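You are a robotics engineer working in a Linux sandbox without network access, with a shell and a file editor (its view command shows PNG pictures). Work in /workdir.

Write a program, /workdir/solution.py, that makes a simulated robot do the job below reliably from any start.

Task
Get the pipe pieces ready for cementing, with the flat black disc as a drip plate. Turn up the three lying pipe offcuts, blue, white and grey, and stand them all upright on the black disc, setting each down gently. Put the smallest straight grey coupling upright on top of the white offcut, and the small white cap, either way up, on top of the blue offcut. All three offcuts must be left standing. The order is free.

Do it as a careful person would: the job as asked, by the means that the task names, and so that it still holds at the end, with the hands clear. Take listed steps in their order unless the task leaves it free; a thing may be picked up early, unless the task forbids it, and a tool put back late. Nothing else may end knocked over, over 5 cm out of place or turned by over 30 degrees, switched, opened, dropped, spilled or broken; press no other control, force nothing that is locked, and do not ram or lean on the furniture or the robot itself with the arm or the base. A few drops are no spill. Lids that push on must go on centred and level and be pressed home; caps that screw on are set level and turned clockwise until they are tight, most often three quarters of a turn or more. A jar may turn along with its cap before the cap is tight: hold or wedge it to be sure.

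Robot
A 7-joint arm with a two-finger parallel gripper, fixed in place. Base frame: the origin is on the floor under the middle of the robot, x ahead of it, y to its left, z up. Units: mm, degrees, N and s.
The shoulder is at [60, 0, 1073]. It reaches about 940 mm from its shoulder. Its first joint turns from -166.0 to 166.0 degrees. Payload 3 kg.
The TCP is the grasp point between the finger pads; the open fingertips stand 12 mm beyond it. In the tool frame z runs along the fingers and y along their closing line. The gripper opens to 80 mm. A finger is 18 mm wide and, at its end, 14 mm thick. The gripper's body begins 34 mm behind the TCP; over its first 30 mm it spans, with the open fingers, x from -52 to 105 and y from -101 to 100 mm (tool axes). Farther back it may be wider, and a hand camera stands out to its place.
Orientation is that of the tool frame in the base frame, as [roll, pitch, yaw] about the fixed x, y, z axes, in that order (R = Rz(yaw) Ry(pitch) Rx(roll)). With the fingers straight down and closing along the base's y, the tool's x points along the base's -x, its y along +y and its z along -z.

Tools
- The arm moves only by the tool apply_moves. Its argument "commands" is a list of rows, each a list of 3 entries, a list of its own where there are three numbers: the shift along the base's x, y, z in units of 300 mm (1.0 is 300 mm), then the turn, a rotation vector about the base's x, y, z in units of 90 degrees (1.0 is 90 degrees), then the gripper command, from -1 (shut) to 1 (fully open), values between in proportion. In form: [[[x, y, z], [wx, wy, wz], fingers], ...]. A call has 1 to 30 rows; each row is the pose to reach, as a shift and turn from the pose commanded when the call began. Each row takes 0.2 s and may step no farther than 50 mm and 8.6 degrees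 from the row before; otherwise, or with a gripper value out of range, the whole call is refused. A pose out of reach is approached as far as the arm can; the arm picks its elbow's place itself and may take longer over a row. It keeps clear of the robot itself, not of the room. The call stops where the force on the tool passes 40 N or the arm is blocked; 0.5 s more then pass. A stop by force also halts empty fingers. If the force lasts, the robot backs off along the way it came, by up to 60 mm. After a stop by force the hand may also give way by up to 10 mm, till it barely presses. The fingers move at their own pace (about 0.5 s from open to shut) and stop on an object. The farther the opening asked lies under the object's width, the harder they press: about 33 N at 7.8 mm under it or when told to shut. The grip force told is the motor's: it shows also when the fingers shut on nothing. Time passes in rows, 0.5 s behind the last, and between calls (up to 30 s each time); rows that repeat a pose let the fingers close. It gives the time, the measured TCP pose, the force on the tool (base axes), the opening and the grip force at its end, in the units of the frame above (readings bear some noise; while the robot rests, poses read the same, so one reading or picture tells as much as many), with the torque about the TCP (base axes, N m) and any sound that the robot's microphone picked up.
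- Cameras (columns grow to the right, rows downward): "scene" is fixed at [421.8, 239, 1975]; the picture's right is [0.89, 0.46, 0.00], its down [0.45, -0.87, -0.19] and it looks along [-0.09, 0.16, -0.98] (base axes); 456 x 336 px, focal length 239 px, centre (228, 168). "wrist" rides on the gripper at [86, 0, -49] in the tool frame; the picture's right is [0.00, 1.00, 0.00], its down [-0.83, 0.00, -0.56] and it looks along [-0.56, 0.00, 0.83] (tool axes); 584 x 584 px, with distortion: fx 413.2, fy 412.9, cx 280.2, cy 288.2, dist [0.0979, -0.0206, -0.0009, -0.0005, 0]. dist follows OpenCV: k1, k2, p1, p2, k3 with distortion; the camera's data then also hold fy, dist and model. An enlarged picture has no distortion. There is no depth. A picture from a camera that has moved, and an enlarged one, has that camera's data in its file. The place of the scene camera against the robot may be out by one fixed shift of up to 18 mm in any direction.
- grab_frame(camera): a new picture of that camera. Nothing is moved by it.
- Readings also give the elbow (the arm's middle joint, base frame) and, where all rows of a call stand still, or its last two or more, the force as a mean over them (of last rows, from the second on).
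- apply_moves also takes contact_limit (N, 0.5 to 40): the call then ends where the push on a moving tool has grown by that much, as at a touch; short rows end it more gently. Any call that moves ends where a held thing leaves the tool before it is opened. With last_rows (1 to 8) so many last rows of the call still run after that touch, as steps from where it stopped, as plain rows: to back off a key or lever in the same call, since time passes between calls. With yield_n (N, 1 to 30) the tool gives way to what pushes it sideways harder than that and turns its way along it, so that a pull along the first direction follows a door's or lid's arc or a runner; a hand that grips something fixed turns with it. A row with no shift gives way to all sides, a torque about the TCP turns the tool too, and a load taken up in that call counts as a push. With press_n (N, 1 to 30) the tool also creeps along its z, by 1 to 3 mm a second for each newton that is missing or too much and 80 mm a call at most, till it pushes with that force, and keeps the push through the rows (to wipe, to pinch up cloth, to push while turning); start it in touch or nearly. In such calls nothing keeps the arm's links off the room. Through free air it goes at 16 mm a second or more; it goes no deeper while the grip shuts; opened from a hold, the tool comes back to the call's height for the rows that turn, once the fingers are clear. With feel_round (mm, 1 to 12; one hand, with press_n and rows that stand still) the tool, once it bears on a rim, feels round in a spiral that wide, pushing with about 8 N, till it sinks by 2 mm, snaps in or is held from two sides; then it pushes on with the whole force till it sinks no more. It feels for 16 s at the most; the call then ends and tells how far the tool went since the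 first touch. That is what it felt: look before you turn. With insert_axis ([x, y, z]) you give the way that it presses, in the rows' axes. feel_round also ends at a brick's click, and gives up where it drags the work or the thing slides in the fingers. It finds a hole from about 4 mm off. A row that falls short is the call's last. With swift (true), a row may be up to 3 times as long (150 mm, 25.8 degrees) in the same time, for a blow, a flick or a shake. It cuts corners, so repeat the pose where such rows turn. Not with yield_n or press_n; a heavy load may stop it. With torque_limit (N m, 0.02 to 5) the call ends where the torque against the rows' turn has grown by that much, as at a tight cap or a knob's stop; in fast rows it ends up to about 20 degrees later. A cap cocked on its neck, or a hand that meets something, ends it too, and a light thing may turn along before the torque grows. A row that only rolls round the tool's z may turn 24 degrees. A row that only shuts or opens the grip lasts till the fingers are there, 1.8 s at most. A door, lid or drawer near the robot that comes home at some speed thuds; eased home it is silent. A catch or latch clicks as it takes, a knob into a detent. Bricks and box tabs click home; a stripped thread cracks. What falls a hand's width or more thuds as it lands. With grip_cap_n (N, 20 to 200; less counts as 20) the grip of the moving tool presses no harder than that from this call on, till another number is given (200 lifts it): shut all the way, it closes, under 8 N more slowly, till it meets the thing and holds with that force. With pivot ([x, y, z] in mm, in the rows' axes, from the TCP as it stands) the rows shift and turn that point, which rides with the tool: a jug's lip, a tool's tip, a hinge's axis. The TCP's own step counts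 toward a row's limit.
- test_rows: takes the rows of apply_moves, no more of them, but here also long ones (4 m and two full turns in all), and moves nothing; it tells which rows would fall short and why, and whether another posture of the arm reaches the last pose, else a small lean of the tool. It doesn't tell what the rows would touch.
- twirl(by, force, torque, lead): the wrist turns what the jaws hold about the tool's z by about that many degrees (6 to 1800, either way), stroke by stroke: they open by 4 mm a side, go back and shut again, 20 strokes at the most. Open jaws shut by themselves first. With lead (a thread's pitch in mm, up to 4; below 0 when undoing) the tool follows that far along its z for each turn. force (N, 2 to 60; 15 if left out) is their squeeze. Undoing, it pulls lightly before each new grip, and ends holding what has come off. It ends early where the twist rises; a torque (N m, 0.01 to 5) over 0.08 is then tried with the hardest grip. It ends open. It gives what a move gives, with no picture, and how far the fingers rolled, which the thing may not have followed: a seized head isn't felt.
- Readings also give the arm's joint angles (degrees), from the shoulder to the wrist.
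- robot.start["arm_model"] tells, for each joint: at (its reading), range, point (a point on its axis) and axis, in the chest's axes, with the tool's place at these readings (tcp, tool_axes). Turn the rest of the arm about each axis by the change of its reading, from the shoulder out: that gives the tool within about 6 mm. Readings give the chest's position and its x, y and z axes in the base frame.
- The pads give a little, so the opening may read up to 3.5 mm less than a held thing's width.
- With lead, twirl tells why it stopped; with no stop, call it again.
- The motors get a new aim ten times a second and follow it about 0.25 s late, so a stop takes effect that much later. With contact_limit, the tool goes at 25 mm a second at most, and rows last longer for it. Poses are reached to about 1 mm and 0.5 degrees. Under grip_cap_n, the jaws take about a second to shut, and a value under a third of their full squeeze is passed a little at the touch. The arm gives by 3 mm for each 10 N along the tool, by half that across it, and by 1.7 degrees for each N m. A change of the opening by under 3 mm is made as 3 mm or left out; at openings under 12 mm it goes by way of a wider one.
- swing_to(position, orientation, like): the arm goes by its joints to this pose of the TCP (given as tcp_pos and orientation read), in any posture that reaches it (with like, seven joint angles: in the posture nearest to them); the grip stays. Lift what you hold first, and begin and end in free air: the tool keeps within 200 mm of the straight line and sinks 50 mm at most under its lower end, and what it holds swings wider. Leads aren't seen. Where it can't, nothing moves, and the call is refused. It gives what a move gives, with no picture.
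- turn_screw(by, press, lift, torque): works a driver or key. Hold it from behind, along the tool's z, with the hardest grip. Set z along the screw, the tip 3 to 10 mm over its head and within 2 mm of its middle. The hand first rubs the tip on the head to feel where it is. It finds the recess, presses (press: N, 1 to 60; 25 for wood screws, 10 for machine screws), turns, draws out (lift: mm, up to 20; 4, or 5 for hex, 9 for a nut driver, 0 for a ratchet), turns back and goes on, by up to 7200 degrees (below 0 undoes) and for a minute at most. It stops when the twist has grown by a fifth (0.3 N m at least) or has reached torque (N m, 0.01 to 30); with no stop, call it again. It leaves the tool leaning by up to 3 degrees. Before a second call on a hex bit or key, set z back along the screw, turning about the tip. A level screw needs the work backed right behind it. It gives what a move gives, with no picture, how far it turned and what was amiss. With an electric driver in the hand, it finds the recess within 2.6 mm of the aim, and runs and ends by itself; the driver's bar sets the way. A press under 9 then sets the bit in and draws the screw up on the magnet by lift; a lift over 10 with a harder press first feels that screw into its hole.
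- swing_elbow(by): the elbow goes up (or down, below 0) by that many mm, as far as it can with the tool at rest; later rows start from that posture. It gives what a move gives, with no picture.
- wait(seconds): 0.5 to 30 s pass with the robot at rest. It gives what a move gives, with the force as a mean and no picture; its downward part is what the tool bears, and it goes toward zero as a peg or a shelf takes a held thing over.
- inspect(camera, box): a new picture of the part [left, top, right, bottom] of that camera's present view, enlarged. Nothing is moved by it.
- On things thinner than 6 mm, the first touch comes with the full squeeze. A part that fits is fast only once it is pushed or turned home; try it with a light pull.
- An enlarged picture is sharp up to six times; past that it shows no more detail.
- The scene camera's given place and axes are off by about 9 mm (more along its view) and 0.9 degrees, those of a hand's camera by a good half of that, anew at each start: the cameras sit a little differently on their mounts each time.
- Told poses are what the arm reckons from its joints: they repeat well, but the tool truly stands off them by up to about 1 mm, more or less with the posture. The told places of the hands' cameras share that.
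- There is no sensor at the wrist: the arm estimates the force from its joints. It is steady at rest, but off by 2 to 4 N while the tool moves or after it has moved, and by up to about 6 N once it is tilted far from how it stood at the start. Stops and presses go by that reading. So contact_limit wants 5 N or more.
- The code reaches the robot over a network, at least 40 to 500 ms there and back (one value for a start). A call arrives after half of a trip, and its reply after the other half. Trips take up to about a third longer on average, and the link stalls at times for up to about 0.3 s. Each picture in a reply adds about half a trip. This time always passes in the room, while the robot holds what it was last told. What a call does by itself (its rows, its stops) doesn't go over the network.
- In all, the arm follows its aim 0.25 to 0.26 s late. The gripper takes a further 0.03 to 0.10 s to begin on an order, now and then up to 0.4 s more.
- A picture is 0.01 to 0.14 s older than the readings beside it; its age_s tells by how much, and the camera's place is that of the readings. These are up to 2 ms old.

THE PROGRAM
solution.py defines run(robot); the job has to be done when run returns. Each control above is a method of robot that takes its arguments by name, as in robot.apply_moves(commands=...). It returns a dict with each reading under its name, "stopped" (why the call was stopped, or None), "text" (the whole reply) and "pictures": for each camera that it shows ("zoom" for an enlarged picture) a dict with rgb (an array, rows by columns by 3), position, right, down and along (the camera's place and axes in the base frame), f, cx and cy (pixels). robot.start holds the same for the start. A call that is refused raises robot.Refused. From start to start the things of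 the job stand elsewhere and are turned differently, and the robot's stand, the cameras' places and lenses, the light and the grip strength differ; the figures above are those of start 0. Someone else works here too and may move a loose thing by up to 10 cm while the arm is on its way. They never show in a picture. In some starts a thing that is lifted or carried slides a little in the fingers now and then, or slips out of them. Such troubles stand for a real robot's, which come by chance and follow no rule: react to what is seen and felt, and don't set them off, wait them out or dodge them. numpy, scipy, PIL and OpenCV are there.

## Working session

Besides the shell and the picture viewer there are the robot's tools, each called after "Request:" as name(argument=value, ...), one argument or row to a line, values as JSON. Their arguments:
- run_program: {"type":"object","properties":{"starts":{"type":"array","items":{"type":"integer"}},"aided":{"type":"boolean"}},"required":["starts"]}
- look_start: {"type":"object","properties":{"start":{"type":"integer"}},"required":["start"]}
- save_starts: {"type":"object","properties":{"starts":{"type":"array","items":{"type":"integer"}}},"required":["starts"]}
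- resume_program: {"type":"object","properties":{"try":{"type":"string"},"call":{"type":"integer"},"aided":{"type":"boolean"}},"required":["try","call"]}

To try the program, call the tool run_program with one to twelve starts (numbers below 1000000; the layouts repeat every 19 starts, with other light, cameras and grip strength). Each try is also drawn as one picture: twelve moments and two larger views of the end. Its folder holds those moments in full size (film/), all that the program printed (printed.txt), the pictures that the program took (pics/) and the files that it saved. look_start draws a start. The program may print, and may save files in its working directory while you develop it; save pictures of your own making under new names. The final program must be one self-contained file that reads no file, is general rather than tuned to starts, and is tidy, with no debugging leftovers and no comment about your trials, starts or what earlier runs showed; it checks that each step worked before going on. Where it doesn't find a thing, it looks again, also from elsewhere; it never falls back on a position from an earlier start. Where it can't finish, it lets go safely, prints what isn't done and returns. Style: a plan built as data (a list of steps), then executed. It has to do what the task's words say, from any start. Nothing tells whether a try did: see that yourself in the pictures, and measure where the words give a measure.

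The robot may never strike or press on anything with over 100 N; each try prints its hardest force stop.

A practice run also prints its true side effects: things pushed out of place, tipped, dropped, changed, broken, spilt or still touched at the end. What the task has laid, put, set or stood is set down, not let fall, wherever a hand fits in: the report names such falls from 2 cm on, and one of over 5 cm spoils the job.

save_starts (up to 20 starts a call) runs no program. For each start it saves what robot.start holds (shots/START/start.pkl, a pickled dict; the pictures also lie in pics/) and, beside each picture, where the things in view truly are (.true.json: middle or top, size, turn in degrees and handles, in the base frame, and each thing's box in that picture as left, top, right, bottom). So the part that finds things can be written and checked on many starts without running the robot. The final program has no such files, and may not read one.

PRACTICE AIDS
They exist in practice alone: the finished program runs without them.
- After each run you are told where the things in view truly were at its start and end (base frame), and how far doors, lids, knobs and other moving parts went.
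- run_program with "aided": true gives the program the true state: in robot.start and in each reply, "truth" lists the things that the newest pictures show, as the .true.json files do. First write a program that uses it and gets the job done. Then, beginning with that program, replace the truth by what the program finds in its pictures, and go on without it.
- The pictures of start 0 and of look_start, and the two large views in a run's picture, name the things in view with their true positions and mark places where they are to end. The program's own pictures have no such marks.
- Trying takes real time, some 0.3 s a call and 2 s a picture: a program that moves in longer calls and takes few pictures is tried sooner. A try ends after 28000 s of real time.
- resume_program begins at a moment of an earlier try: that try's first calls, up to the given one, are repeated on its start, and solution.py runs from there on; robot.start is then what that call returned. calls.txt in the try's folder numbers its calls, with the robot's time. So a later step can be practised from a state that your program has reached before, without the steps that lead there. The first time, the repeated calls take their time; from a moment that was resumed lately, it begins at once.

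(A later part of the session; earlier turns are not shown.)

Request:
run_program(
  starts=[381,389,390,391,394,395],
  aided=true,
)

```text
start 381: the program ran to its end; ended at 807 s after 949 calls; force stops 0; side effects: none; picture: runs/033_start381/film.png
truly, at the start (base frame, mm): pipe offcut middle [438.0, 354.0, 875.0], turned -45.0 degrees; reactor disc middle [617.0, 482.0, 863.0], turned 40.0 degrees; pipe coupling middle [163.0, 729.0, 884.0], turned -136.0 degrees; pipe offcut middle [566.0, 240.0, 875.0], turned -45.0 degrees; pipe offcut middle [668.0, 103.0, 875.0], turned -45.0 degrees; end cap middle [518.0, 403.0, 868.0], turned -21.0 degrees
truly, at the end (base frame, mm): pipe offcut middle [578.0, 499.0, 917.0], turned 14.0 degrees; reactor disc middle [617.0, 482.0, 863.0], turned 40.0 degrees; pipe coupling middle [580.0, 500.0, 987.0], turned 126.0 degrees; pipe offcut middle [642.0, 504.0, 907.0], turned -50.0 degrees; pipe offcut middle [624.0, 437.0, 932.0], turned -142.0 degrees; end cap middle [624.0, 440.0, 1005.0], turned 28.0 degrees; small parts bin middle [767.0, 541.0, 1230.0], turned -135.0 degrees; cable gland middle [689.0, 619.0, 1219.0], turned 168.0 degrees; small parts bin middle [689.0, 619.0, 1230.0], turned -135.0 degrees; thread tape middle [845.0, 463.0, 1212.0], turned -19.0 degrees; small parts bin middle [845.0, 463.0, 1230.0], turned -135.0 degrees; small parts bin middle [534.0, 774.0, 1200.0], turned -135.0 degrees; pipe elbow middle [382.0, 659.0, 883.0], turned -122.0 degrees
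Trying again: the blue offcut has moved.
Trying again: the arm fell short of a pose.
Trying again: the blue offcut had to be put down askew.
Trying again: the smallest coupling was not found.
robot time 806.0 pictures 57

start 389: the program ran to its end; ended at 305 s after 217 calls; force stops 0; side effects: none; picture: runs/033_start389/film.png
truly, at the start (base frame, mm): pipe offcut middle [438.0, 283.0, 875.0], turned -45.0 degrees; reactor disc middle [805.0, 151.0, 863.0], turned 18.0 degrees; pipe coupling middle [163.0, 659.0, 884.0], turned -136.0 degrees; pipe offcut middle [566.0, 170.0, 875.0], turned -45.0 degrees; pipe offcut middle [668.0, 32.0, 875.0], turned -45.0 degrees; end cap middle [575.0, 363.0, 868.0], turned -31.0 degrees; parts tray middle [283.0, 594.0, 915.0], turned -132.0 degrees; pipe elbow middle [382.0, 588.0, 883.0], turned -122.0 degrees; pipe coupling middle [220.0, 615.0, 892.0], turned -131.0 degrees; small parts bin middle [534.0, 704.0, 1200.0], turned -135.0 degrees; thread tape middle [534.0, 704.0, 1182.0], turned 169.0 degrees; pipe coupling middle [129.0, 610.0, 887.0], turned -121.0 degrees; pipe elbow middle [318.0, 655.0, 880.0], turned -138.0 degrees; small parts bin middle [689.0, 548.0, 1230.0], turned -135.0 degrees
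truly, at the end (base frame, mm): pipe offcut middle [776.0, 185.0, 917.0], turned -76.0 degrees; reactor disc middle [805.0, 151.0, 863.0], turned 18.0 degrees; pipe coupling middle [778.0, 184.0, 987.0], turned 119.0 degrees; pipe offcut middle [831.0, 155.0, 907.0], turned -79.0 degrees; pipe offcut middle [790.0, 110.0, 932.0], turned 8.0 degrees; end cap middle [791.0, 112.0, 1005.0], turned -96.0 degrees; small parts bin middle [767.0, 470.0, 1230.0], turned -135.0 degrees; small parts bin middle [689.0, 548.0, 1230.0], turned -135.0 degrees
robot time 304.9 pictures 41

start 390: the program ran to its end; ended at 436 s after 287 calls; force stops 0; side effects: none; picture: runs/033_start390/film.png
truly, at the start (base frame, mm): pipe offcut middle [403.0, 248.0, 875.0], turned -45.0 degrees; reactor disc middle [861.0, 233.0, 863.0], turned -136.0 degrees; pipe coupling middle [127.0, 623.0, 884.0], turned -136.0 degrees; pipe offcut middle [530.0, 134.0, 875.0], turned -45.0 degrees; pipe offcut middle [633.0, -3.0, 875.0], turned -45.0 degrees; end cap middle [350.0, 281.0, 868.0], turned -161.0 degrees; small parts bin middle [498.0, 668.0, 1200.0], turned -135.0 degrees; small parts bin middle [421.0, 746.0, 1200.0], turned -135.0 degrees; thread tape middle [498.0, 668.0, 1182.0], turned 169.0 degrees; flare nut middle [421.0, 746.0, 1184.0], turned -155.0 degrees; parts tray middle [247.0, 559.0, 915.0], turned -132.0 degrees; pipe coupling middle [185.0, 580.0, 892.0], turned -131.0 degrees; small parts bin middle [343.0, 824.0, 1200.0], turned -135.0 degrees; cable gland middle [343.0, 824.0, 1189.0], turned -108.0 degrees; pipe elbow middle [347.0, 553.0, 883.0], turned -122.0 degrees; pipe elbow middle [283.0, 620.0, 880.0], turned -138.0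 degrees
truly, at the end (base frame, mm): pipe offcut middle [828.0, 263.0, 917.0], turned -71.0 degrees; reactor disc middle [861.0, 233.0, 863.0], turned -136.0 degrees; pipe coupling middle [829.0, 261.0, 987.0], turned -31.0 degrees; pipe offcut middle [889.0, 241.0, 907.0], turned -74.0 degrees; pipe offcut middle [848.0, 190.0, 932.0], turned -76.0 degrees; end cap middle [848.0, 192.0, 1005.0], turned 71.0 degrees; thread tape middle [810.0, 357.0, 1212.0], turned -19.0 degrees; small parts bin middle [810.0, 357.0, 1230.0], turned -135.0 degrees; flare nut middle [732.0, 435.0, 1214.0], turned 101.0 degrees; small parts bin middle [732.0, 435.0, 1230.0], turned -135.0 degrees; cable gland middle [654.0, 513.0, 1219.0], turned 168.0 degrees; small parts bin middle [654.0, 513.0, 1230.0], turned -135.0 degrees
robot time 435.4 pictures 50

start 391: the program ran to its end; ended at 331 s after 235 calls; force stops 0; side effects: none; picture: runs/033_start391/film.png
truly, at the start (base frame, mm): pipe offcut middle [368.0, 283.0, 875.0], turned -45.0 degrees; reactor disc middle [631.0, 275.0, 863.0], turned -13.0 degrees; pipe coupling middle [92.0, 659.0, 884.0], turned -136.0 degrees; pipe offcut middle [495.0, 170.0, 875.0], turned -45.0 degrees; pipe offcut middle [598.0, 32.0, 875.0], turned -45.0 degrees; end cap middle [544.0, 98.0, 868.0], turned -138.0 degrees; small parts bin middle [774.0, 392.0, 1230.0], turned -135.0 degrees; thread tape middle [774.0, 392.0, 1212.0], turned -19.0 degrees; small parts bin middle [697.0, 470.0, 1230.0], turned -135.0 degrees; flare nut middle [696.0, 470.0, 1214.0], turned 101.0 degrees
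truly, at the end (base frame, mm): pipe offcut middle [594.0, 300.0, 917.0], turned -61.0 degrees; reactor disc middle [631.0, 275.0, 863.0], turned -13.0 degrees; pipe coupling middle [595.0, 300.0, 987.0], turned 103.0 degrees; pipe offcut middle [655.0, 289.0, 907.0], turned 41.0 degrees; pipe offcut middle [629.0, 231.0, 932.0], turned 67.0 degrees; end cap middle [629.0, 234.0, 1005.0], turned 173.0 degrees; thread tape middle [774.0, 392.0, 1212.0], turned -19.0 degrees; small parts bin middle [774.0, 392.0, 1230.0], turned -135.0 degrees; flare nut middle [696.0, 470.0, 1214.0], turned 101.0 degrees; small parts bin middle [697.0, 470.0, 1230.0], turned -135.0 degrees; cable gland middle [619.0, 548.0, 1219.0], turned 168.0 degrees; small parts bin middle [619.0, 548.0, 1230.0], turned -135.0 degrees
robot time 330.8 pictures 42

start 394: the program ran to its end; ended at 419 s after 238 calls; force stops 0; side effects: none; picture: runs/033_start394/film.png
truly, at the start (base frame, mm): pipe offcut middle [297.0, 354.0, 875.0], turned -45.0 degrees; reactor disc middle [757.0, 322.0, 863.0], turned -133.0 degrees; pipe coupling middle [21.0, 729.0, 884.0], turned -136.0 degrees; pipe offcut middle [424.0, 240.0, 875.0], turned -45.0 degrees; pipe offcut middle [527.0, 103.0, 875.0], turned -45.0 degrees; end cap middle [488.0, 325.0, 868.0], turned -153.0 degrees; flare nut middle [626.0, 541.0, 1214.0], turned 101.0 degrees; small parts bin middle [626.0, 541.0, 1230.0], turned -135.0 degrees; cable gland middle [548.0, 619.0, 1219.0], turned 168.0 degrees; small parts bin middle [548.0, 619.0, 1230.0], turned -135.0 degrees; thread tape middle [704.0, 463.0, 1212.0], turned -19.0 degrees; small parts bin middle [704.0, 463.0, 1230.0], turned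 -135.0 degrees; small parts bin middle [392.0, 774.0, 1200.0], turned -135.0 degrees; thread tape middle [392.0, 774.0, 1182.0], turned 169.0 degrees
truly, at the end (base frame, mm): pipe offcut middle [721.0, 346.0, 917.0], turned -62.0 degrees; reactor disc middle [757.0, 322.0, 863.0], turned -133.0 degrees; pipe coupling middle [720.0, 346.0, 987.0], turned 99.0 degrees; pipe offcut middle [783.0, 337.0, 907.0], turned 10.0 degrees; pipe offcut middle [752.0, 279.0, 932.0], turned -68.0 degrees; end cap middle [752.0, 281.0, 1005.0], turned 109.0 degrees; thread tape middle [704.0, 463.0, 1212.0], turned -19.0 degrees; small parts bin middle [704.0, 463.0, 1230.0], turned -135.0 degrees; flare nut middle [626.0, 541.0, 1214.0], turned 101.0 degrees; small parts bin middle [626.0, 541.0, 1230.0], turned -135.0 degrees
robot time 418.0 pictures 43

start 395: the program ran to its end; ended at 362 s after 217 calls; force stops 0; side effects: none; picture: runs/033_start395/film.png
truly, at the start (base frame, mm): pipe offcut middle [560.0, -160.0, 875.0], turned -90.0 degrees; reactor disc middle [818.0, -453.0, 863.0], turned 117.0 degrees; pipe coupling middle [631.0, 301.0, 884.0], turned 179.0 degrees; pipe offcut middle [570.0, -330.0, 875.0], turned -90.0 degrees; pipe offcut middle [545.0, -500.0, 875.0], turned -90.0 degrees; end cap middle [650.0, -327.0, 868.0], turned -34.0 degrees; parts tray middle [670.0, 170.0, 915.0], turned -177.0 degrees; pipe coupling middle [641.0, 229.0, 892.0], turned -176.0 degrees; pipe coupling middle [573.0, 290.0, 887.0], turned -166.0 degrees
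truly, at the end (base frame, mm): pipe offcut middle [817.0, -408.0, 917.0], turned -118.0 degrees; reactor disc middle [818.0, -453.0, 863.0], turned 117.0 degrees; pipe coupling middle [817.0, -410.0, 987.0], turned 19.0 degrees; pipe offcut middle [840.0, -467.0, 907.0], turned 59.0 degrees; pipe offcut middle [778.0, -473.0, 932.0], turned 57.0 degrees; end cap middle [779.0, -472.0, 1005.0], turned 74.0 degrees; thread tape middle [925.0, -370.0, 1212.0], turned -64.0 degrees; small parts bin middle [925.0, -370.0, 1230.0], turned -180.0 degrees; flare nut middle [925.0, -260.0, 1214.0], turned 56.0 degrees; small parts bin middle [925.0, -260.0, 1230.0], turned -180.0 degrees; cable gland middle [925.0, -150.0, 1219.0], turned 123.0 degrees; small parts bin middle [925.0, -150.0, 1230.0], turned -180.0 degrees
robot time 361.6 pictures 42
```

```bash
cd /workdir; grep -n -E "TROUBLE|TRUTH|swing_to|TEST" runs/033_start381/moves.txt | cut -c1-220 | awk '{k=substr($0,index($0,":")+1,40); if(k!=p) print; p=k}' | head -60; for s in 389 390 391 394 395; do echo $s; grep -c swing_to runs/033_start$s/moves.txt; grep -E "TROUBLE|TRUTH" runs/033_start$s/moves.txt | cut -c1-150; done
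```

```text
115:  TRUTH moved blue offcut [668.0, 103.0, 875.0] -> [674.0, 127.0, 875.0] 90
117:  TRUTH moved blue offcut [674.0, 127.0, 875.0] -> [693.0, 196.0, 875.0] 90
129:  TROUBLE the blue offcut has moved
152:  TROUBLE the arm fell short of a pose
158:   TEST would fall short: row 1, 2, 3, 4, 5, 6, 7, 8, 9 (row 1: joint 5, 6 at its end (1 is at the shoulder); short by 26.0 mm and 0.0 degrees; another posture of the arm reaches the last pose)
160:   TEST would fall short: row 2, 3, 4, 5, 6, 7, 8, 9 (row 2: joint 5, 6 at its end (1 is at the shoulder); short by 55.0 mm and 35.0 degrees; another posture of the arm reaches the last pose)
163:   TEST would fall short: row 1, 4, 5, 6, 7 (row 1: joint 5, 6 at its end (1 is at the shoulder); short by 50.0 mm and 0.0 degrees; another posture of the arm reaches the last pose)
164:   TEST would fall short: row 1, 2, 3, 4, 5, 6 (row 1: joint 5, 6 at its end (1 is at the shoulder); short by 45.0 mm and 0.0 degrees; another posture of the arm reaches the last pose)
166:   TEST would fall short: row 2, 3, 4, 5, 6, 7, 8, 9 (row 2: joint 5, 6 at its end (1 is at the shoulder); short by 42.0 mm and 32.0 degrees; another posture of the arm reaches the last pose)
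167:   TEST would fall short: row 1, 2, 3, 4, 5, 6, 7, 8, 9 (row 1: joint 5, 6 at its end (1 is at the shoulder); short by 16.0 mm and 1.0 degrees; another posture of the arm reaches the last pose)
168:   TEST would fall short: row 2, 3, 4, 5, 6, 7, 8, 9 (row 2: joint 5, 6 at its end (1 is at the shoulder); short by 29.0 mm and 35.0 degrees; another posture of the arm reaches the last pose)
169:   TEST would fall short: row 1, 2, 3, 4, 5, 6, 7, 8, 9 (row 1: joint 5, 6 at its end (1 is at the shoulder); short by 101.0 mm and 0.0 degrees; another posture of the arm reaches the last pose)
170:   TEST would fall short: row 2, 3, 4, 5, 6, 7 (row 2: joint 5, 6 at its end (1 is at the shoulder); short by 13.0 mm and 0.0 degrees; another posture of the arm reaches the last pose)
173:   TEST would fall short: row 1, 2, 3, 4, 5, 6, 7 (row 1: joint 5, 6 at its end (1 is at the shoulder); short by 35.0 mm and 0.0 degrees; another posture of the arm reaches the last pose)
176:   TEST would fall short: row 2, 3, 4, 5, 6, 7, 8, 9, 10 (row 2: joint 5, 6 at its end (1 is at the shoulder); short by 45.0 mm and 31.0 degrees; another posture of the arm reaches the last pose)
181:   TEST would fall short: row 1, 3, 4, 5, 6 (row 1: joint 5, 6 at its end (1 is at the shoulder); short by 14.0 mm and 0.0 degrees; another posture of the arm reaches the last pose)
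182:   TEST would fall short: row 1, 2, 3, 4, 5, 6, 7, 8, 9 (row 1: joint 5, 6 at its end (1 is at the shoulder); short by 10.0 mm and 0.0 degrees; another posture of the arm reaches the last pose)
183:   TEST would fall short: row 2, 3, 4, 5, 6, 7, 8, 9 (row 2: joint 5, 6 at its end (1 is at the shoulder); short by 49.0 mm and 28.0 degrees; another posture of the arm reaches the last pose)
184:   TEST would fall short: row 1, 2, 3, 4, 5, 6, 7, 8, 9 (row 1: joint 5, 6 at its end (1 is at the shoulder); short by 106.0 mm and 0.0 degrees; another posture of the arm reaches the last pose)
186:   TEST would fall short: row 2, 3, 4, 5, 6, 7 (row 2: joint 5, 6 at its end (1 is at the shoulder); short by 13.0 mm and 0.0 degrees; another posture of the arm reaches the last pose)
188:   TEST would fall short: row 3, 4, 5, 6, 7 (row 3: joint 5, 6 at its end (1 is at the shoulder); short by 2.0 mm and 23.0 degrees; another posture of the arm reaches the last pose)
189:   TEST would fall short: row 2, 3, 4, 5, 6, 7 (row 2: joint 5, 6 at its end (1 is at the shoulder); short by 17.0 mm and 0.0 degrees; another posture of the arm reaches the last pose)
190:  TROUBLE found no clear way
193:   TEST would fall short: row 2, 3, 4, 5, 6 (row 2: joint 5, 6 at its end (1 is at the shoulder); short by 13.0 mm and 0.0 degrees; another posture of the arm reaches the last pose)
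225:  TROUBLE found no clear way
232:  TROUBLE the blue offcut had to be put down askew
236:   TEST would fall short: row 1 (row 1: joint 5, 6 at its end (1 is at the shoulder); short by 4.0 mm and 0.0 degrees; another posture of the arm reaches the last pose)
237:   TEST would fall short: row 3, 4, 5 (row 3: joint 5, 6 at its end (1 is at the shoulder); short by 20.0 mm and 1.0 degrees; another posture of the arm reaches the last pose)
240:   TEST would fall short: row 1 (row 1: joint 5, 6 at its end (1 is at the shoulder); short by 95.0 mm and 5.0 degrees; another posture of the arm reaches the last pose)
241:   TEST would fall short: row 3, 4, 5 (row 3: joint 5, 6 at its end (1 is at the shoulder); short by 104.0 mm and 6.0 degrees; another posture of the arm reaches the last pose)
244:   TEST would fall short: row 1 (row 1: joint 5, 6 at its end (1 is at the shoulder); short by 92.0 mm and 6.0 degrees; another posture of the arm reaches the last pose)
245:   TEST would fall short: row 3, 4, 5 (row 3: joint 5, 6 at its end (1 is at the shoulder); short by 101.0 mm and 6.0 degrees; another posture of the arm reaches the last pose)
248:   TEST would fall short: row 1 (row 1: joint 5, 6 at its end (1 is at the shoulder); short by 40.0 mm and 5.0 degrees; another posture of the arm reaches the last pose)
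249:   TEST would fall short: row 3, 4, 5 (row 3: joint 5, 6 at its end (1 is at the shoulder); short by 51.0 mm and 6.0 degrees; another posture of the arm reaches the last pose)
252:   TEST would fall short: row 1 (row 1: joint 5, 6 at its end (1 is at the shoulder); short by 103.0 mm and 12.0 degrees; another posture of the arm reaches the last pose)
253:   TEST would fall short: row 3, 4, 5 (row 3: joint 6 at its end (1 is at the shoulder); short by 113.0 mm and 13.0 degrees; another posture of the arm reaches the last pose)
256:   TEST would fall short: row 1 (row 1: joint 5, 6 at its end (1 is at the shoulder); short by 69.0 mm and 14.0 degrees; another posture of the arm reaches the last pose)
257:   TEST would fall short: row 3, 4, 5 (row 3: joint 5, 6 at its end (1 is at the shoulder); short by 77.0 mm and 16.0 degrees; another posture of the arm reaches the last pose)
266:   TEST would fall short: row 1 (row 1: joint 5, 6 at its end (1 is at the shoulder); short by 47.0 mm and 0.0 degrees; another posture of the arm reaches the last pose)
267:   TEST would fall short: row 3, 4, 5 (row 3: joint 5, 6 at its end (1 is at the shoulder); short by 56.0 mm and 1.0 degrees; another posture of the arm reaches the last pose)
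268:   TEST would fall short: row 2, 3, 4, 5 (row 2: joint 5, 6 at its end (1 is at the shoulder); short by 44.0 mm and 0.0 degrees; another posture of the arm reaches the last pose)
270:   TEST would fall short: row 1 (row 1: joint 6 at its end (1 is at the shoulder); short by 56.0 mm and 19.0 degrees; another posture of the arm reaches the last pose)
271:   TEST would fall short: row 3, 4, 5 (row 3: joint 5, 6 at its end (1 is at the shoulder); short by 56.0 mm and 20.0 degrees; another posture of the arm reaches the last pose)
272:   TEST would fall short: row 2, 3, 4, 5 (row 2: joint 5, 6 at its end (1 is at the shoulder); short by 44.0 mm and 0.0 degrees; another posture of the arm reaches the last pose)
274:   TEST would fall short: row 1, 2 (row 1: joint 6 at its end (1 is at the shoulder); short by 28.0 mm and 19.0 degrees; another posture of the arm reaches the last pose)
275:   TEST would fall short: row 3, 4, 5, 6 (row 3: joint 5, 6 at its end (1 is at the shoulder); short by 27.0 mm and 20.0 degrees; another posture of the arm reaches the last pose)
276:   TEST would fall short: row 2, 3, 4, 5, 6 (row 2: joint 5, 6 at its end (1 is at the shoulder); short by 44.0 mm and 0.0 degrees; another posture of the arm reaches the last pose)
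278:   TEST would fall short: row 1 (row 1: joint 5, 6 at its end (1 is at the shoulder); short by 108.0 mm and 0.0 degrees; another posture of the arm reaches the last pose)
279:   TEST would fall short: row 3, 4, 5 (row 3: joint 5, 6 at its end (1 is at the shoulder); short by 160.0 mm and 1.0 degrees; another posture of the arm reaches the last pose)
280:   TEST would fall short: row 2, 3, 4, 5 (row 2: joint 5, 6 at its end (1 is at the shoulder); short by 44.0 mm and 0.0 degrees; another posture of the arm reaches the last pose)
282:   TEST would fall short: row 1 (row 1: joint 5, 6 at its end (1 is at the shoulder); short by 150.0 mm and 19.0 degrees; another posture of the arm reaches the last pose)
283:   TEST would fall short: row 3, 4, 5 (row 3: joint 5, 6 at its end (1 is at the shoulder); short by 160.0 mm and 21.0 degrees; another posture of the arm reaches the last pose)
284:   TEST would fall short: row 2, 3, 4, 5 (row 2: joint 5, 6 at its end (1 is at the shoulder); short by 44.0 mm and 0.0 degrees; another posture of the arm reaches the last pose)
286:   TEST would fall short: row 1 (row 1: joint 5, 6 at its end (1 is at the shoulder); short by 152.0 mm and 19.0 degrees; another posture of the arm reaches the last pose)
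287:   TEST would fall short: row 3, 4, 5 (row 3: joint 5, 6 at its end (1 is at the shoulder); short by 160.0 mm and 21.0 degrees; another posture of the arm reaches the last pose)
288:   TEST would fall short: row 2, 3, 4, 5 (row 2: joint 5, 6 at its end (1 is at the shoulder); short by 44.0 mm and 0.0 degrees; another posture of the arm reaches the last pose)
290:   TEST would fall short: row 1, 2 (row 1: joint 5, 6 at its end (1 is at the shoulder); short by 77.0 mm and 19.0 degrees; another posture of the arm reaches the last pose)
291:   TEST would fall short: row 3, 4, 5, 6 (row 3: joint 5, 6 at its end (1 is at the shoulder); short by 79.0 mm and 20.0 degrees; another posture of the arm reaches the last pose)
292:   TEST would fall short: row 2, 3, 4, 5, 6 (row 2: joint 5, 6 at its end (1 is at the shoulder); short by 44.0 mm and 0.0 degrees; another posture of the arm reaches the last pose)
294:   TEST would fall short: row 1, 2 (row 1: joint 6 at its end (1 is at the shoulder); short by 78.0 mm and 19.0 degrees; another posture of the arm reaches the last pose)
389
0
390
0
  TROUBLE found no place for the smallest coupling
391
0
394
0
395
0
```

```bash
cd /workdir; grep -v TEST runs/033_start381/moves.txt | sed -n '105,290p' | cut -c1-190
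```

```text
  SIGHT white offcut strict YES s=0.55 e=0.44 sh=1.00 col=True shift=[ 0.8 -0.3  0. ] err [-0.6  1.1  0. ] tilt 0/178
> 190.4 find blue offcut
     195.8 16 [660.4, 145.4, 1052.4] [179.9, -34.2, -80.3] [2.7, 1.6, -1.0] 45.0 [21, 18, 2, 100, -35, 75, -63]  
     197.3 2 [660.3, 145.6, 1052.4] [179.8, -34.3, -80.3] [2.5, 1.4, -0.9] 80.0 [21, 18, 2, 100, -35, 75, -63]  
  PIC 21 find blue offcut
  SIGHT blue offcut strict YES s=0.88 e=0.86 sh=1.00 col=True shift=[-0.6 -0.5  0. ] err [-0.7  0.1  0.2] tilt 90/90
> 198.7 choose_grip blue offcut blue offcut
  GRIP (Grip(lean=46, depth=20.0, opening=46.0), array([699., 135., 877.,  45., -44.,   0.]))
> 198.7 pick blue offcut
     201.1 2 [660.3, 145.6, 1052.5] [179.9, -34.3, -80.3] [2.6, 1.4, -1.0] 46.0 [21, 18, 2, 100, -35, 75, -63]  
  TRUTH moved blue offcut [668.0, 103.0, 875.0] -> [674.0, 127.0, 875.0] 90
     204.6 11 [699.9, 134.8, 942.2] [179.8, -43.8, -134.7] [0.8, 0.6, -0.3] 46.0 [21, 61, -4, 43, -17, 115, -30]  
  TRUTH moved blue offcut [674.0, 127.0, 875.0] -> [693.0, 196.0, 875.0] 90
  PIC 22 pick blue offcut
  SIGHT blue offcut loose no s=0.18 e=0.12 sh=1.00 col=None shift=[-8.   7.6  0. ] err [-33.7 -85.4   0.2] tilt 90/90
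> 206.0 pick blue offcut/find blue offcut
     209.7 6 [699.5, 129.7, 1053.2] [179.8, -33.8, -140.5] [1.2, -0.5, -0.4] 46.0 [18, 48, -3, 47, -12, 116, -27]  
     211.1 2 [699.1, 130.0, 1053.1] [179.9, -33.9, -140.5] [1.5, -0.3, -1.0] 80.0 [18, 48, -3, 47, -12, 116, -27]  
  PIC 23 pick blue offcut/find blue offcut
  SIGHT blue offcut strict no s=0.23 e=0.14 sh=1.00 col=None shift=[-1.3 20.   0. ] err [-27.  -72.9   0.2] tilt 90/90
     217.4 11 [677.4, 173.6, 1052.4] [-180.0, -34.2, -84.2] [1.6, 0.6, -1.1] 80.0 [22, 24, 3, 90, -34, 81, -60]  
     220.5 11 [654.1, 215.0, 1052.5] [-179.8, -33.8, -27.9] [1.7, 0.1, -1.1] 80.0 [17, 8, 7, 118, -44, 40, -98]  
  PIC 24 pick blue offcut/find blue offcut
  SIGHT blue offcut strict YES s=0.89 e=0.86 sh=1.00 col=True shift=[0.4 0.7 0. ] err [-0.7  0.5  0.2] tilt 90/90
  TROUBLE the blue offcut has moved
> 221.9 recover
> 221.9 find blue offcut
     224.8 3 [654.6, 216.4, 1052.5] [179.7, -33.9, -27.2] [1.3, 0.4, -1.7] 80.0 [17, 8, 7, 118, -44, 41, -98]  
  PIC 25 find blue offcut
  SIGHT blue offcut strict YES s=0.88 e=0.86 sh=1.00 col=True shift=[ 0.3 -0.3  0. ] err [-0.4  0.3  0.2] tilt 90/90
> 226.2 choose_grip blue offcut blue offcut
  GRIP (Grip(lean=42, depth=20.0, opening=46.0), array([661., 164., 877., 225., -48.,   0.]))
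> 226.2 pick blue offcut
     228.6 2 [654.5, 216.3, 1052.4] [179.7, -33.9, -27.2] [1.3, 0.4, -1.7] 46.0 [17, 8, 7, 118, -44, 41, -98]  
     232.9 14 [660.8, 164.2, 942.2] [-179.7, -48.0, 45.1] [4.7, 1.7, -1.2] 46.0 [-38, 40, 46, 105, -144, -15, -86]  
     234.9 swing_elbow [660.8, 164.7, 942.3] [-179.6, -48.0, 45.0] [3.7, 1.0, -0.5] 46.0 [-20, 31, 20, 115, -94, -26, -129]  [('out of reach, approached as far as the arm can', 'row 1')]
  PIC 26 pick blue offcut
  SIGHT blue offcut loose YES s=0.89 e=0.87 sh=1.00 col=True shift=[-0.1  0.2  0. ] err [-0.5  0.5  0.2] tilt 90/90
     238.6 4 [661.4, 164.7, 922.2] [179.8, -48.1, 45.6] [3.3, 2.5, -0.4] 46.0 [-21, 33, 21, 118, -85, -25, -141]  
     241.3 9 [660.9, 164.3, 877.9] [179.8, -48.1, 45.6] [1.6, 2.1, 0.8] 46.0 [-20, 38, 20, 121, -68, -26, -159]  
     242.8 2 [661.0, 164.4, 878.1] [179.8, -48.1, 45.6] [1.9, 2.1, 1.0] 31.4 [-19, 38, 20, 121, -68, -26, -159]  
     244.5 4 [660.6, 164.8, 902.0] [-179.7, -47.7, 45.7] [2.6, 1.4, 0.8] 31.4 [-24, 37, 25, 119, -81, -23, -148]  
> 244.5 set_down black disc
  PIC 27 set_down black disc
  LOAD blue offcut s=0.87 change=[0.5 0.  0.6] 0.0 err [-0.3  0.2 -0.2] tilt 90/90
     249.2 5 [661.4, 163.7, 962.4] [-179.8, -47.8, 45.3] [2.5, 0.7, 0.9] 31.4 [-20, 30, 21, 112, -103, -26, -118]  
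     252.6 18 [645.6, 213.7, 979.4] [-179.7, -30.3, 8.5] [2.2, 0.8, -0.2] 31.4 [44, 31, -30, 91, -164, -32, 2]  [('out of reach, approached as far as the arm can', 'row 12 (row 12: joint 5, 
  TROUBLE the arm fell short of a pose
> 252.6 recover
> 252.6 put_aside
> 252.6 put_aside/set_down
  PIC 28 put_aside/set_down
  LOAD blue offcut s=0.89 change=[-0.  -0.1  0.4] 0.0 err [ 0.2  0.3 -0.6] tilt 72/72
  TROUBLE found no clear way
> 254.0 put_aside/set_down
  LOAD blue offcut s=0.89 change=[ 0. -0.  0.] 0.0 err [ 0.2  0.3 -0.6] tilt 72/72
  TROUBLE found no clear way
     293.8 4 [605.8, 189.7, 982.6] [-179.5, -30.0, 8.6] [2.5, 0.3, 0.4] 31.4 [52, 24, -40, 104, -158, -29, -6]  
     298.8 21 [606.2, 189.1, 942.1] [-179.6, -30.0, 8.5] [1.0, 2.4, 0.0] 31.4 [53, 27, -42, 107, -147, -25, -17]  
     303.9 21 [605.7, 189.4, 902.9] [-179.6, -30.4, 8.5] [-0.1, 2.8, 2.8] 31.2 [47, 29, -36, 110, -144, -19, -21]  
     307.9 21 [606.2, 189.7, 878.3] [-179.6, -30.1, 8.5] [1.8, 1.8, 0.7] 31.2 [43, 30, -32, 110, -142, -17, -24] stopped in row 16: the force on the tool changed by as much as was asked; the
     309.4 2 [606.2, 189.7, 878.3] [-179.6, -30.1, 8.5] [2.2, 1.9, -0.1] 45.0 [43, 30, -32, 110, -142, -17, -24]  
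     311.2 5 [561.7, 183.0, 894.3] [-179.6, -30.1, 8.5] [2.8, 0.4, 0.0] 45.0 [50, 22, -36, 120, -144, -14, -22]  
  TROUBLE the blue offcut had to be put down askew
> 311.2 recover
     313.1 5 [516.9, 175.6, 910.1] [-179.5, -30.1, 8.5] [1.4, 0.6, 0.8] 45.0 [64, 16, -49, 128, -148, -13, -18]  
> 313.1 find blue offcut
     326.0 7 [608.0, 183.3, 1052.5] [-180.0, -34.0, 18.6] [2.5, 3.3, 0.3] 45.0 [55, 17, -47, 104, -151, -33, -25]  
     327.2 swing_elbow [608.0, 183.1, 1052.4] [-180.0, -34.0, 18.5] [1.7, 2.7, 0.3] 45.0 [55, 17, -47, 104, -151, -33, -25]  [('out of reach, approached as far as the arm can', 'row 1')]
     328.6 2 [608.0, 183.1, 1052.5] [-180.0, -34.0, 18.5] [1.8, 2.7, 0.3] 80.0 [55, 17, -47, 104, -151, -33, -25]  
  PIC 29 find blue offcut
  SIGHT blue offcut strict YES s=0.89 e=0.87 sh=1.00 col=True shift=[ 1.4 -0.3  0. ] err [-0.9  0.1  0.2] tilt 90/90
> 330.0 find smallest coupling
     557.5 14 [464.3, 560.1, 1089.8] [179.7, -48.0, 37.0] [4.5, 1.7, 1.2] 80.0 [99, 40, -64, 82, -141, -32, -4]  
     558.9 swing_elbow [465.0, 560.3, 1090.0] [179.8, -48.0, 37.0] [4.4, 2.0, 0.6] 80.0 [96, 37, -57, 81, -152, -31, 3]  [('out of reach, approached as far as the arm can', 'row 1')]
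  PIC 30 find smallest coupling
  SIGHT smallest coupling strict unseen s=0.00 e=0.00 sh=0.00 col=None shift=[ 1.4 -2.3  0. ] err [ 1.4 -2.3 -0.5] tilt 0/0
     565.9 7 [350.2, 447.7, 1109.9] [179.8, -48.1, 37.0] [3.0, 2.4, 1.2] 80.0 [152, 30, -106, 119, -144, -25, -8]  
     567.2 swing_elbow [350.4, 447.7, 1109.9] [179.8, -48.0, 37.0] [4.6, 2.8, -0.6] 80.0 [152, 28, -105, 118, -150, -24, -2]  [('out of reach, approached as far as the arm can', 'row 1')]
     571.5 swing_to [350.5, 447.9, 1110.1] [179.7, -48.0, 37.1] [3.3, 2.7, -0.9] 80.0 [44, -16, 9, 144, -61, 12, -107]  
     574.7 9 [485.0, 266.6, 1106.5] [-179.8, -34.3, 32.1] [2.7, 3.1, -0.9] 80.0 [60, -25, -30, 148, -29, 21, -160]  
  PIC 31 find smallest coupling
  SIGHT smallest coupling strict unseen s=0.00 e=0.00 sh=0.00 col=None shift=[ 1.4 -2.3  0. ] err [ 1.4 -2.3 -0.5] tilt 0/0
     580.6 9 [599.1, 454.2, 1089.9] [-179.9, -47.6, 5.7] [-0.1, 1.4, 1.0] 80.0 [54, 14, -14, 109, -56, 28, -99]  
  PIC 32 find smallest coupling
  SIGHT smallest coupling strict unseen s=0.00 e=0.00 sh=0.00 col=None shift=[ 1.4 -2.3  0. ] err [ 1.4 -2.3 -0.5] tilt 0/0
     587.1 12 [634.1, 124.0, 1106.8] [-179.7, -34.0, 12.3] [1.4, 1.2, -0.8] 80.0 [45, -8, -33, 134, -10, 19, -173]  
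     588.2 swing_elbow [633.9, 123.9, 1107.1] [-179.8, -34.0, 12.3] [1.4, 1.0, -0.7] 80.0 [45, -8, -33, 134, -11, 19, -172]  [('out of reach, approached as far as the arm can', 'row 1')]
  PIC 33 find smallest coupling
  SIGHT smallest coupling strict unseen s=0.00 e=0.00 sh=0.00 col=None shift=[ 1.4 -2.3  0. ] err [ 1.4 -2.3 -0.5] tilt 0/0
     593.8 8 [753.8, 297.1, 1089.4] [-180.0, -47.9, 6.1] [1.3, 2.6, -0.9] 80.0 [52, 24, -32, 106, -18, 8, -142]  
     595.4 swing_elbow [753.9, 296.8, 1089.8] [179.7, -48.0, 6.2] [2.6, 3.5, -0.2] 80.0 [34, 22, -14, 104, -40, 12, -127]  [('out of reach, approached as far as the arm can', 'row 1')]
  PIC 34 find smallest coupling
  SIGHT smallest coupling strict unseen s=0.00 e=0.00 sh=0.00 col=None shift=[ 1.4 -2.3  0. ] err [ 1.4 -2.3 -0.5] tilt 0/0
     601.8 11 [787.2, -23.1, 1107.0] [-179.7, -34.1, -2.0] [2.3, 1.3, 1.7] 80.0 [-6, 16, 5, 105, -2, 25, -178]  
  PIC 35 find smallest coupling
  SIGHT smallest coupling strict unseen s=0.00 e=0.00 sh=0.00 col=None shift=[ 1.4 -2.3  0. ] err [ 1.4 -2.3 -0.5] tilt 0/0
     607.8 9 [907.6, 162.0, 1090.0] [179.6, -47.9, -5.7] [0.6, 0.2, 0.7] 80.0 [19, 42, -11, 72, -20, 22, -145]  
  PIC 36 find smallest coupling
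  SIGHT smallest coupling strict unseen s=0.00 e=0.00 sh=0.00 col=None shift=[ 1.4 -2.3  0. ] err [ 1.4 -2.3 -0.5] tilt 0/0
  TROUBLE the smallest coupling was not found
> 609.1 recover
> 609.1 find smallest coupling
     615.0 15 [548.9, 443.0, 1078.9] [179.8, -28.8, -6.9] [1.3, 2.1, -0.1] 80.0 [53, 11, -7, 108, -30, 46, -108]  
     618.8 15 [189.6, 725.4, 1067.0] [179.9, -10.2, -8.0] [1.4, 3.5, -0.5] 80.0 [78, 37, 8, 66, -15, 78, -85]  
  PIC 37 find smallest coupling
  SIGHT smallest coupling strict YES s=0.68 e=0.62 sh=1.00 col=True shift=[-0.7  0.   0. ] err [-0.6  0.1 -0.5] tilt 0/0
  WAY 1 [0. 0. 1.] {'tilt': 0, 'yaw': -136.0}
> 620.2 find blue offcut
     626.8 21 [608.0, 205.1, 1052.9] [-179.9, -33.8, -11.5] [1.8, 4.3, 0.6] 80.0 [41, -2, -20, 132, -43, 27, -112]  
  PIC 38 find blue offcut
  SIGHT blue offcut strict YES s=0.89 e=0.86 sh=1.00 col=True shift=[-0.1  0.3  0. ] err [-1.   0.4  0.2] tilt 90/90
> 628.1 choose_grip blue offcut blue offcut
  GRIP (Grip(lean=52, depth=20.0, opening=46.0), array([606., 189., 877., 189., -38.,   0.]))
> 628.1 pick blue offcut
     630.6 2 [607.6, 204.7, 1052.9] [-179.9, -33.8, -11.5] [2.3, 4.2, 0.4] 46.0 [41, -2, -20, 132, -43, 27, -112]  
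     633.1 6 [605.9, 189.5, 943.4] [-179.8, -38.2, 8.5] [1.6, 2.6, 0.3] 46.0 [47, 16, -38, 129, -94, -7, -79]  
     635.8 7 [605.2, 189.0, 1109.3] [179.6, -37.9, 9.0] [3.1, 1.3, -0.2] 46.0 [42, -10, -24, 136, -32, 17, -144]  
     638.6 7 [605.6, 189.8, 942.8] [-179.8, -37.9, 9.1] [2.6, 2.6, 0.6] 46.0 [47, 16, -38, 129, -93, -7, -80]  
     640.4 swing_elbow [606.1, 189.4, 942.6] [-179.9, -38.0, 9.1] [2.8, 2.3, 0.2] 46.0 [22, 13, -12, 129, -95, -1, -82]  [('out of reach, approached as far as the arm can', 'row 1')]
  PIC 39 pick blue offcut
  SIGHT blue offcut loose YES s=0.90 e=0.85 sh=1.00 col=True shift=[0.3 0.2 0. ] err [-0.8  0.6  0.2] tilt 90/90
     644.0 4 [606.1, 189.6, 923.1] [-179.8, -38.1, 8.7] [3.7, 1.2, 0.7] 46.0 [21, 16, -10, 126, -107, -1, -69]  
     646.9 10 [605.2, 189.6, 877.6] [-179.8, -38.1, 8.6] [1.4, 2.0, 0.8] 46.0 [13, 22, 0, 122, -126, 3, -50]  
     648.4 2 [606.1, 189.7, 877.9] [-179.8, -38.1, 9.0] [1.8, 1.6, -0.4] 31.2 [13, 22, 0, 122, -127, 3, -50]  
     650.1 4 [604.7, 189.2, 901.9] [179.6, -37.9, 9.4] [1.4, 2.8, -0.3] 31.2 [18, 18, -6, 124, -117, 1, -60]  
> 650.1 set_down black disc
  PIC 40 set_down black disc
  LOAD blue offcut s=0.87 change=[-0.1  0.1  0.1] 0.0 err [-1.2  0.1  0.2] tilt 90/90
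     655.1 7 [604.9, 189.4, 1013.5] [179.6, -37.9, 9.3] [2.3, 2.7, -1.4] 31.2 [19, 2, -6, 138, -51, 4, -126]  
     658.9 14 [631.1, 296.1, 1013.7] [179.9, 7.0, -21.6] [0.2, 0.3, -0.9] 31.2 [21, 22, 5, 96, 3, 67, -133]  
     662.5 14 [658.6, 401.8, 1014.1] [179.5, 51.8, -52.5] [3.1, 1.1, -2.5] 31.2 [12, 46, 15, 68, 39, 85, -113]  
     664.0 3 [658.7, 402.4, 993.3] [-179.9, 52.0, -52.5] [2.3, 0.4, -1.1] 31.2 [12, 46, 15, 70, 40, 82, -115]  
  PIC 41 set_down black disc
  SIGHT black disc loose YES s=0.63 e=0.62 sh=0.41 col=True shift=[-4.4 -3.2  0. ] err [-0.5  0.6  0.5] tilt 0/0
  LOAD blue offcut s=0.81 change=[-0.8  0.3 -0.5] 0.0 err [0.7 0.4 1.5] tilt 0/0
     668.3 6 [626.3, 435.5, 989.1] [179.7, 51.8, -52.5] [0.8, 0.4, -0.5] 31.2 [16, 43, 14, 76, 42, 78, -115]  
  PIC 42 set_down black disc
  LOAD blue offcut s=0.80 change=[-0.9 -0.1  0.5] 0.0 err [-1.   1.   2.2] tilt 0/1
     672.0 3 [626.4, 433.7, 982.0] [179.7, 51.9, -52.5] [-0.2, 1.1, -0.1] 31.2 [16, 43, 14, 76, 42, 78, -116]  
     674.6 20 [626.5, 433.8, 978.8] [179.9, 51.9, -52.3] [1.2, 0.6, 0.5] 31.2 [16, 43, 14, 76, 42, 78, -116] stopped in row 8: the force on the tool changed by as much as was asked; the comm
     676.0 2 [626.5, 433.8, 978.8] [179.9, 51.9, -52.3] [1.3, 0.6, 0.0] 45.2 [16, 43, 14, 76, 42, 78, -116]  
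     677.9 5 [654.5, 398.6, 994.6] [179.9, 51.9, -52.3] [0.5, -0.8, 0.7] 45.2 [13, 45, 14, 71, 41, 83, -116]  
  PIC 43 set_down black disc
  SIGHT blue offcut strict YES s=0.73 e=0.61 sh=1.00 col=True shift=[-0.7  0.6  0. ] err [-0.1  0.2  0. ] tilt 0/2
> 679.3 find white cap
     682.2 3 [654.1, 398.6, 1010.0] [180.0, 51.9, -52.3] [2.7, 0.1, -0.4] 45.2 [12, 44, 14, 70, 40, 84, -115]  
     685.5 12 [535.3, 382.5, 1055.5] [-179.5, -9.8, -48.6] [1.9, 1.5, 0.0] 45.2 [37, 11, 5, 107, -12, 62, -84]  
     686.9 3 [534.8, 384.1, 1040.4] [179.3, -10.1, -48.3] [3.2, 2.0, 0.6] 45.2 [37, 13, 5, 107, -13, 62, -84]  
     688.4 2 [534.7, 384.2, 1040.4] [179.4, -10.1, -48.3] [3.2, 1.9, 0.7] 80.0 [37, 13, 5, 107, -13, 62, -84]  
  PIC 44 find white cap
  SIGHT white cap strict YES s=0.74 e=0.69 sh=1.00 col=True shift=[-0.7 -0.1  0. ] err [-1.2  0.2  0. ] tilt 0/0
> 689.8 choose_grip white cap white cap
  GRIP (Grip(lean=-38, depth=np.float64(-1.497082321211586), opening=48.0), array([517., 403., 877., -86., -38.,   0.]))
> 689.8 pick white cap
     691.9 2 [534.8, 384.2, 1040.4] [179.4, -10.1, -48.3] [3.2, 1.9, 0.7] 48.1 [37, 13, 5, 107, -13, 62, -84]  
     696.0 14 [529.3, 390.3, 1040.8] [179.9, -19.3, -121.0] [2.0, 1.3, -0.8] 48.1 [42, 24, -1, 87, -5, 87, -16]  
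     699.6 14 [522.4, 396.8, 1040.3] [179.9, -29.0, 166.7] [3.1, 1.1, -0.3] 48.1 [40, 24, -8, 89, 24, 89, 41]  
     703.3 14 [517.1, 402.8, 1040.4] [179.8, -38.0, 93.9] [2.6, 2.1, -0.2] 48.1 [44, 6, -8, 122, 52, 42, 85]  
     705.3 5 [516.2, 403.4, 942.5] [179.8, -38.0, 94.0] [1.9, 0.7, -0.5] 48.1 [46, 16, -9, 123, 65, 37, 71]  
  PIC 45 pick white cap
  SIGHT white cap loose YES s=0.72 e=0.66 sh=1.00 col=True shift=[ 0.3 -0.2  0. ] err [-0.9  0.   0. ] tilt 0/0
     709.0 4 [517.7, 402.9, 922.4] [179.8, -38.0, 94.0] [1.1, 1.1, 0.0] 48.1 [46, 18, -8, 123, 68, 36, 68]  
     711.7 9 [516.8, 403.0, 877.7] [-179.6, -38.1, 93.7] [0.7, 2.4, -0.8] 48.1 [44, 23, -6, 121, 73, 35, 62]  
     713.1 2 [516.8, 403.0, 877.9] [-179.6, -38.1, 93.7] [0.6, 2.3, -0.8] 32.7 [44, 23, -7, 121, 73, 35, 62]  
     714.8 4 [517.1, 403.3, 902.7] [179.8, -37.9, 94.1] [2.7, 1.7, 0.1] 32.7 [45, 20, -7, 122, 70, 35, 66]  
> 714.8 set_down blue offcut
  PIC 46 set_down blue offcut
  LOAD white cap s=0.44 change=[-0.  -0.1  0. ] 0.0 err [-0.7  0.  -0.2] tilt 0/0
     719.8 8 [516.9, 402.8, 1031.0] [179.8, -37.9, 94.0] [2.9, 1.2, 0.5] 32.7 [46, 7, -10, 122, 53, 42, 84]  
     723.3 13 [660.9, 410.1, 1030.4] [179.9, -37.9, 142.6] [3.2, 0.1, -0.5] 32.7 [29, 53, -9, 47, 40, 100, 60]  
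  PIC 47 set_down blue offcut
  SIGHT blue offcut loose YES s=0.80 e=0.80 sh=1.00 col=True shift=[-1.1  2.8  0. ] err [-0.6  2.5  0. ] tilt 0/2
  LOAD white cap s=0.51 change=[ 0.5 -0.2 -0.4] 0.0 err [-0.5 -0.2  1.1] tilt 0/0
     727.5 6 [623.9, 439.6, 1027.2] [179.9, -38.0, 142.6] [1.7, 2.8, -2.0] 32.7 [33, 45, -9, 60, 40, 94, 60]  
  PIC 48 set_down blue offcut
  LOAD white cap s=0.55 change=[ 0.  -0.2  0. ] 0.0 err [-0.3  0.2  1.2] tilt 0/0
     731.1 3 [623.5, 439.3, 1019.5] [179.9, -38.1, 142.6] [1.7, 1.8, -1.3] 32.7 [34, 45, -9, 61, 40, 93, 59]  
     734.2 20 [623.7, 439.6, 1015.5] [-180.0, -38.1, 142.6] [1.6, 2.3, -0.3] 32.7 [34, 45, -8, 61, 40, 92, 59] stopped in row 11: the force on the tool changed by as much as was asked; the c
     735.6 2 [623.8, 439.7, 1015.5] [180.0, -38.1, 143.1] [1.3, 1.5, -0.8] 46.7 [33, 46, -8, 61, 40, 93, 59]  
     737.5 5 [659.4, 412.4, 1031.0] [179.9, -38.0, 143.1] [0.6, 0.4, 0.8] 46.7 [29, 53, -8, 46, 39, 101, 60]  
  PIC 49 set_down blue offcut
  SIGHT white cap strict YES s=0.75 e=0.75 sh=1.00 col=True shift=[0.5 0.2 0. ] err [-0.1 -0.3  0. ] tilt 0/2
> 738.9 find smallest coupling
     742.1 4 [610.3, 363.6, 1030.8] [-179.8, -38.3, 142.8] [0.6, 3.6, 0.3] 46.7 [31, 34, -10, 78, 38, 92, 52]  
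     743.5 3 [609.2, 363.2, 1046.5] [-179.9, -37.8, 142.9] [0.0, 2.4, 0.3] 46.7 [31, 33, -10, 77, 37, 93, 53]  
```

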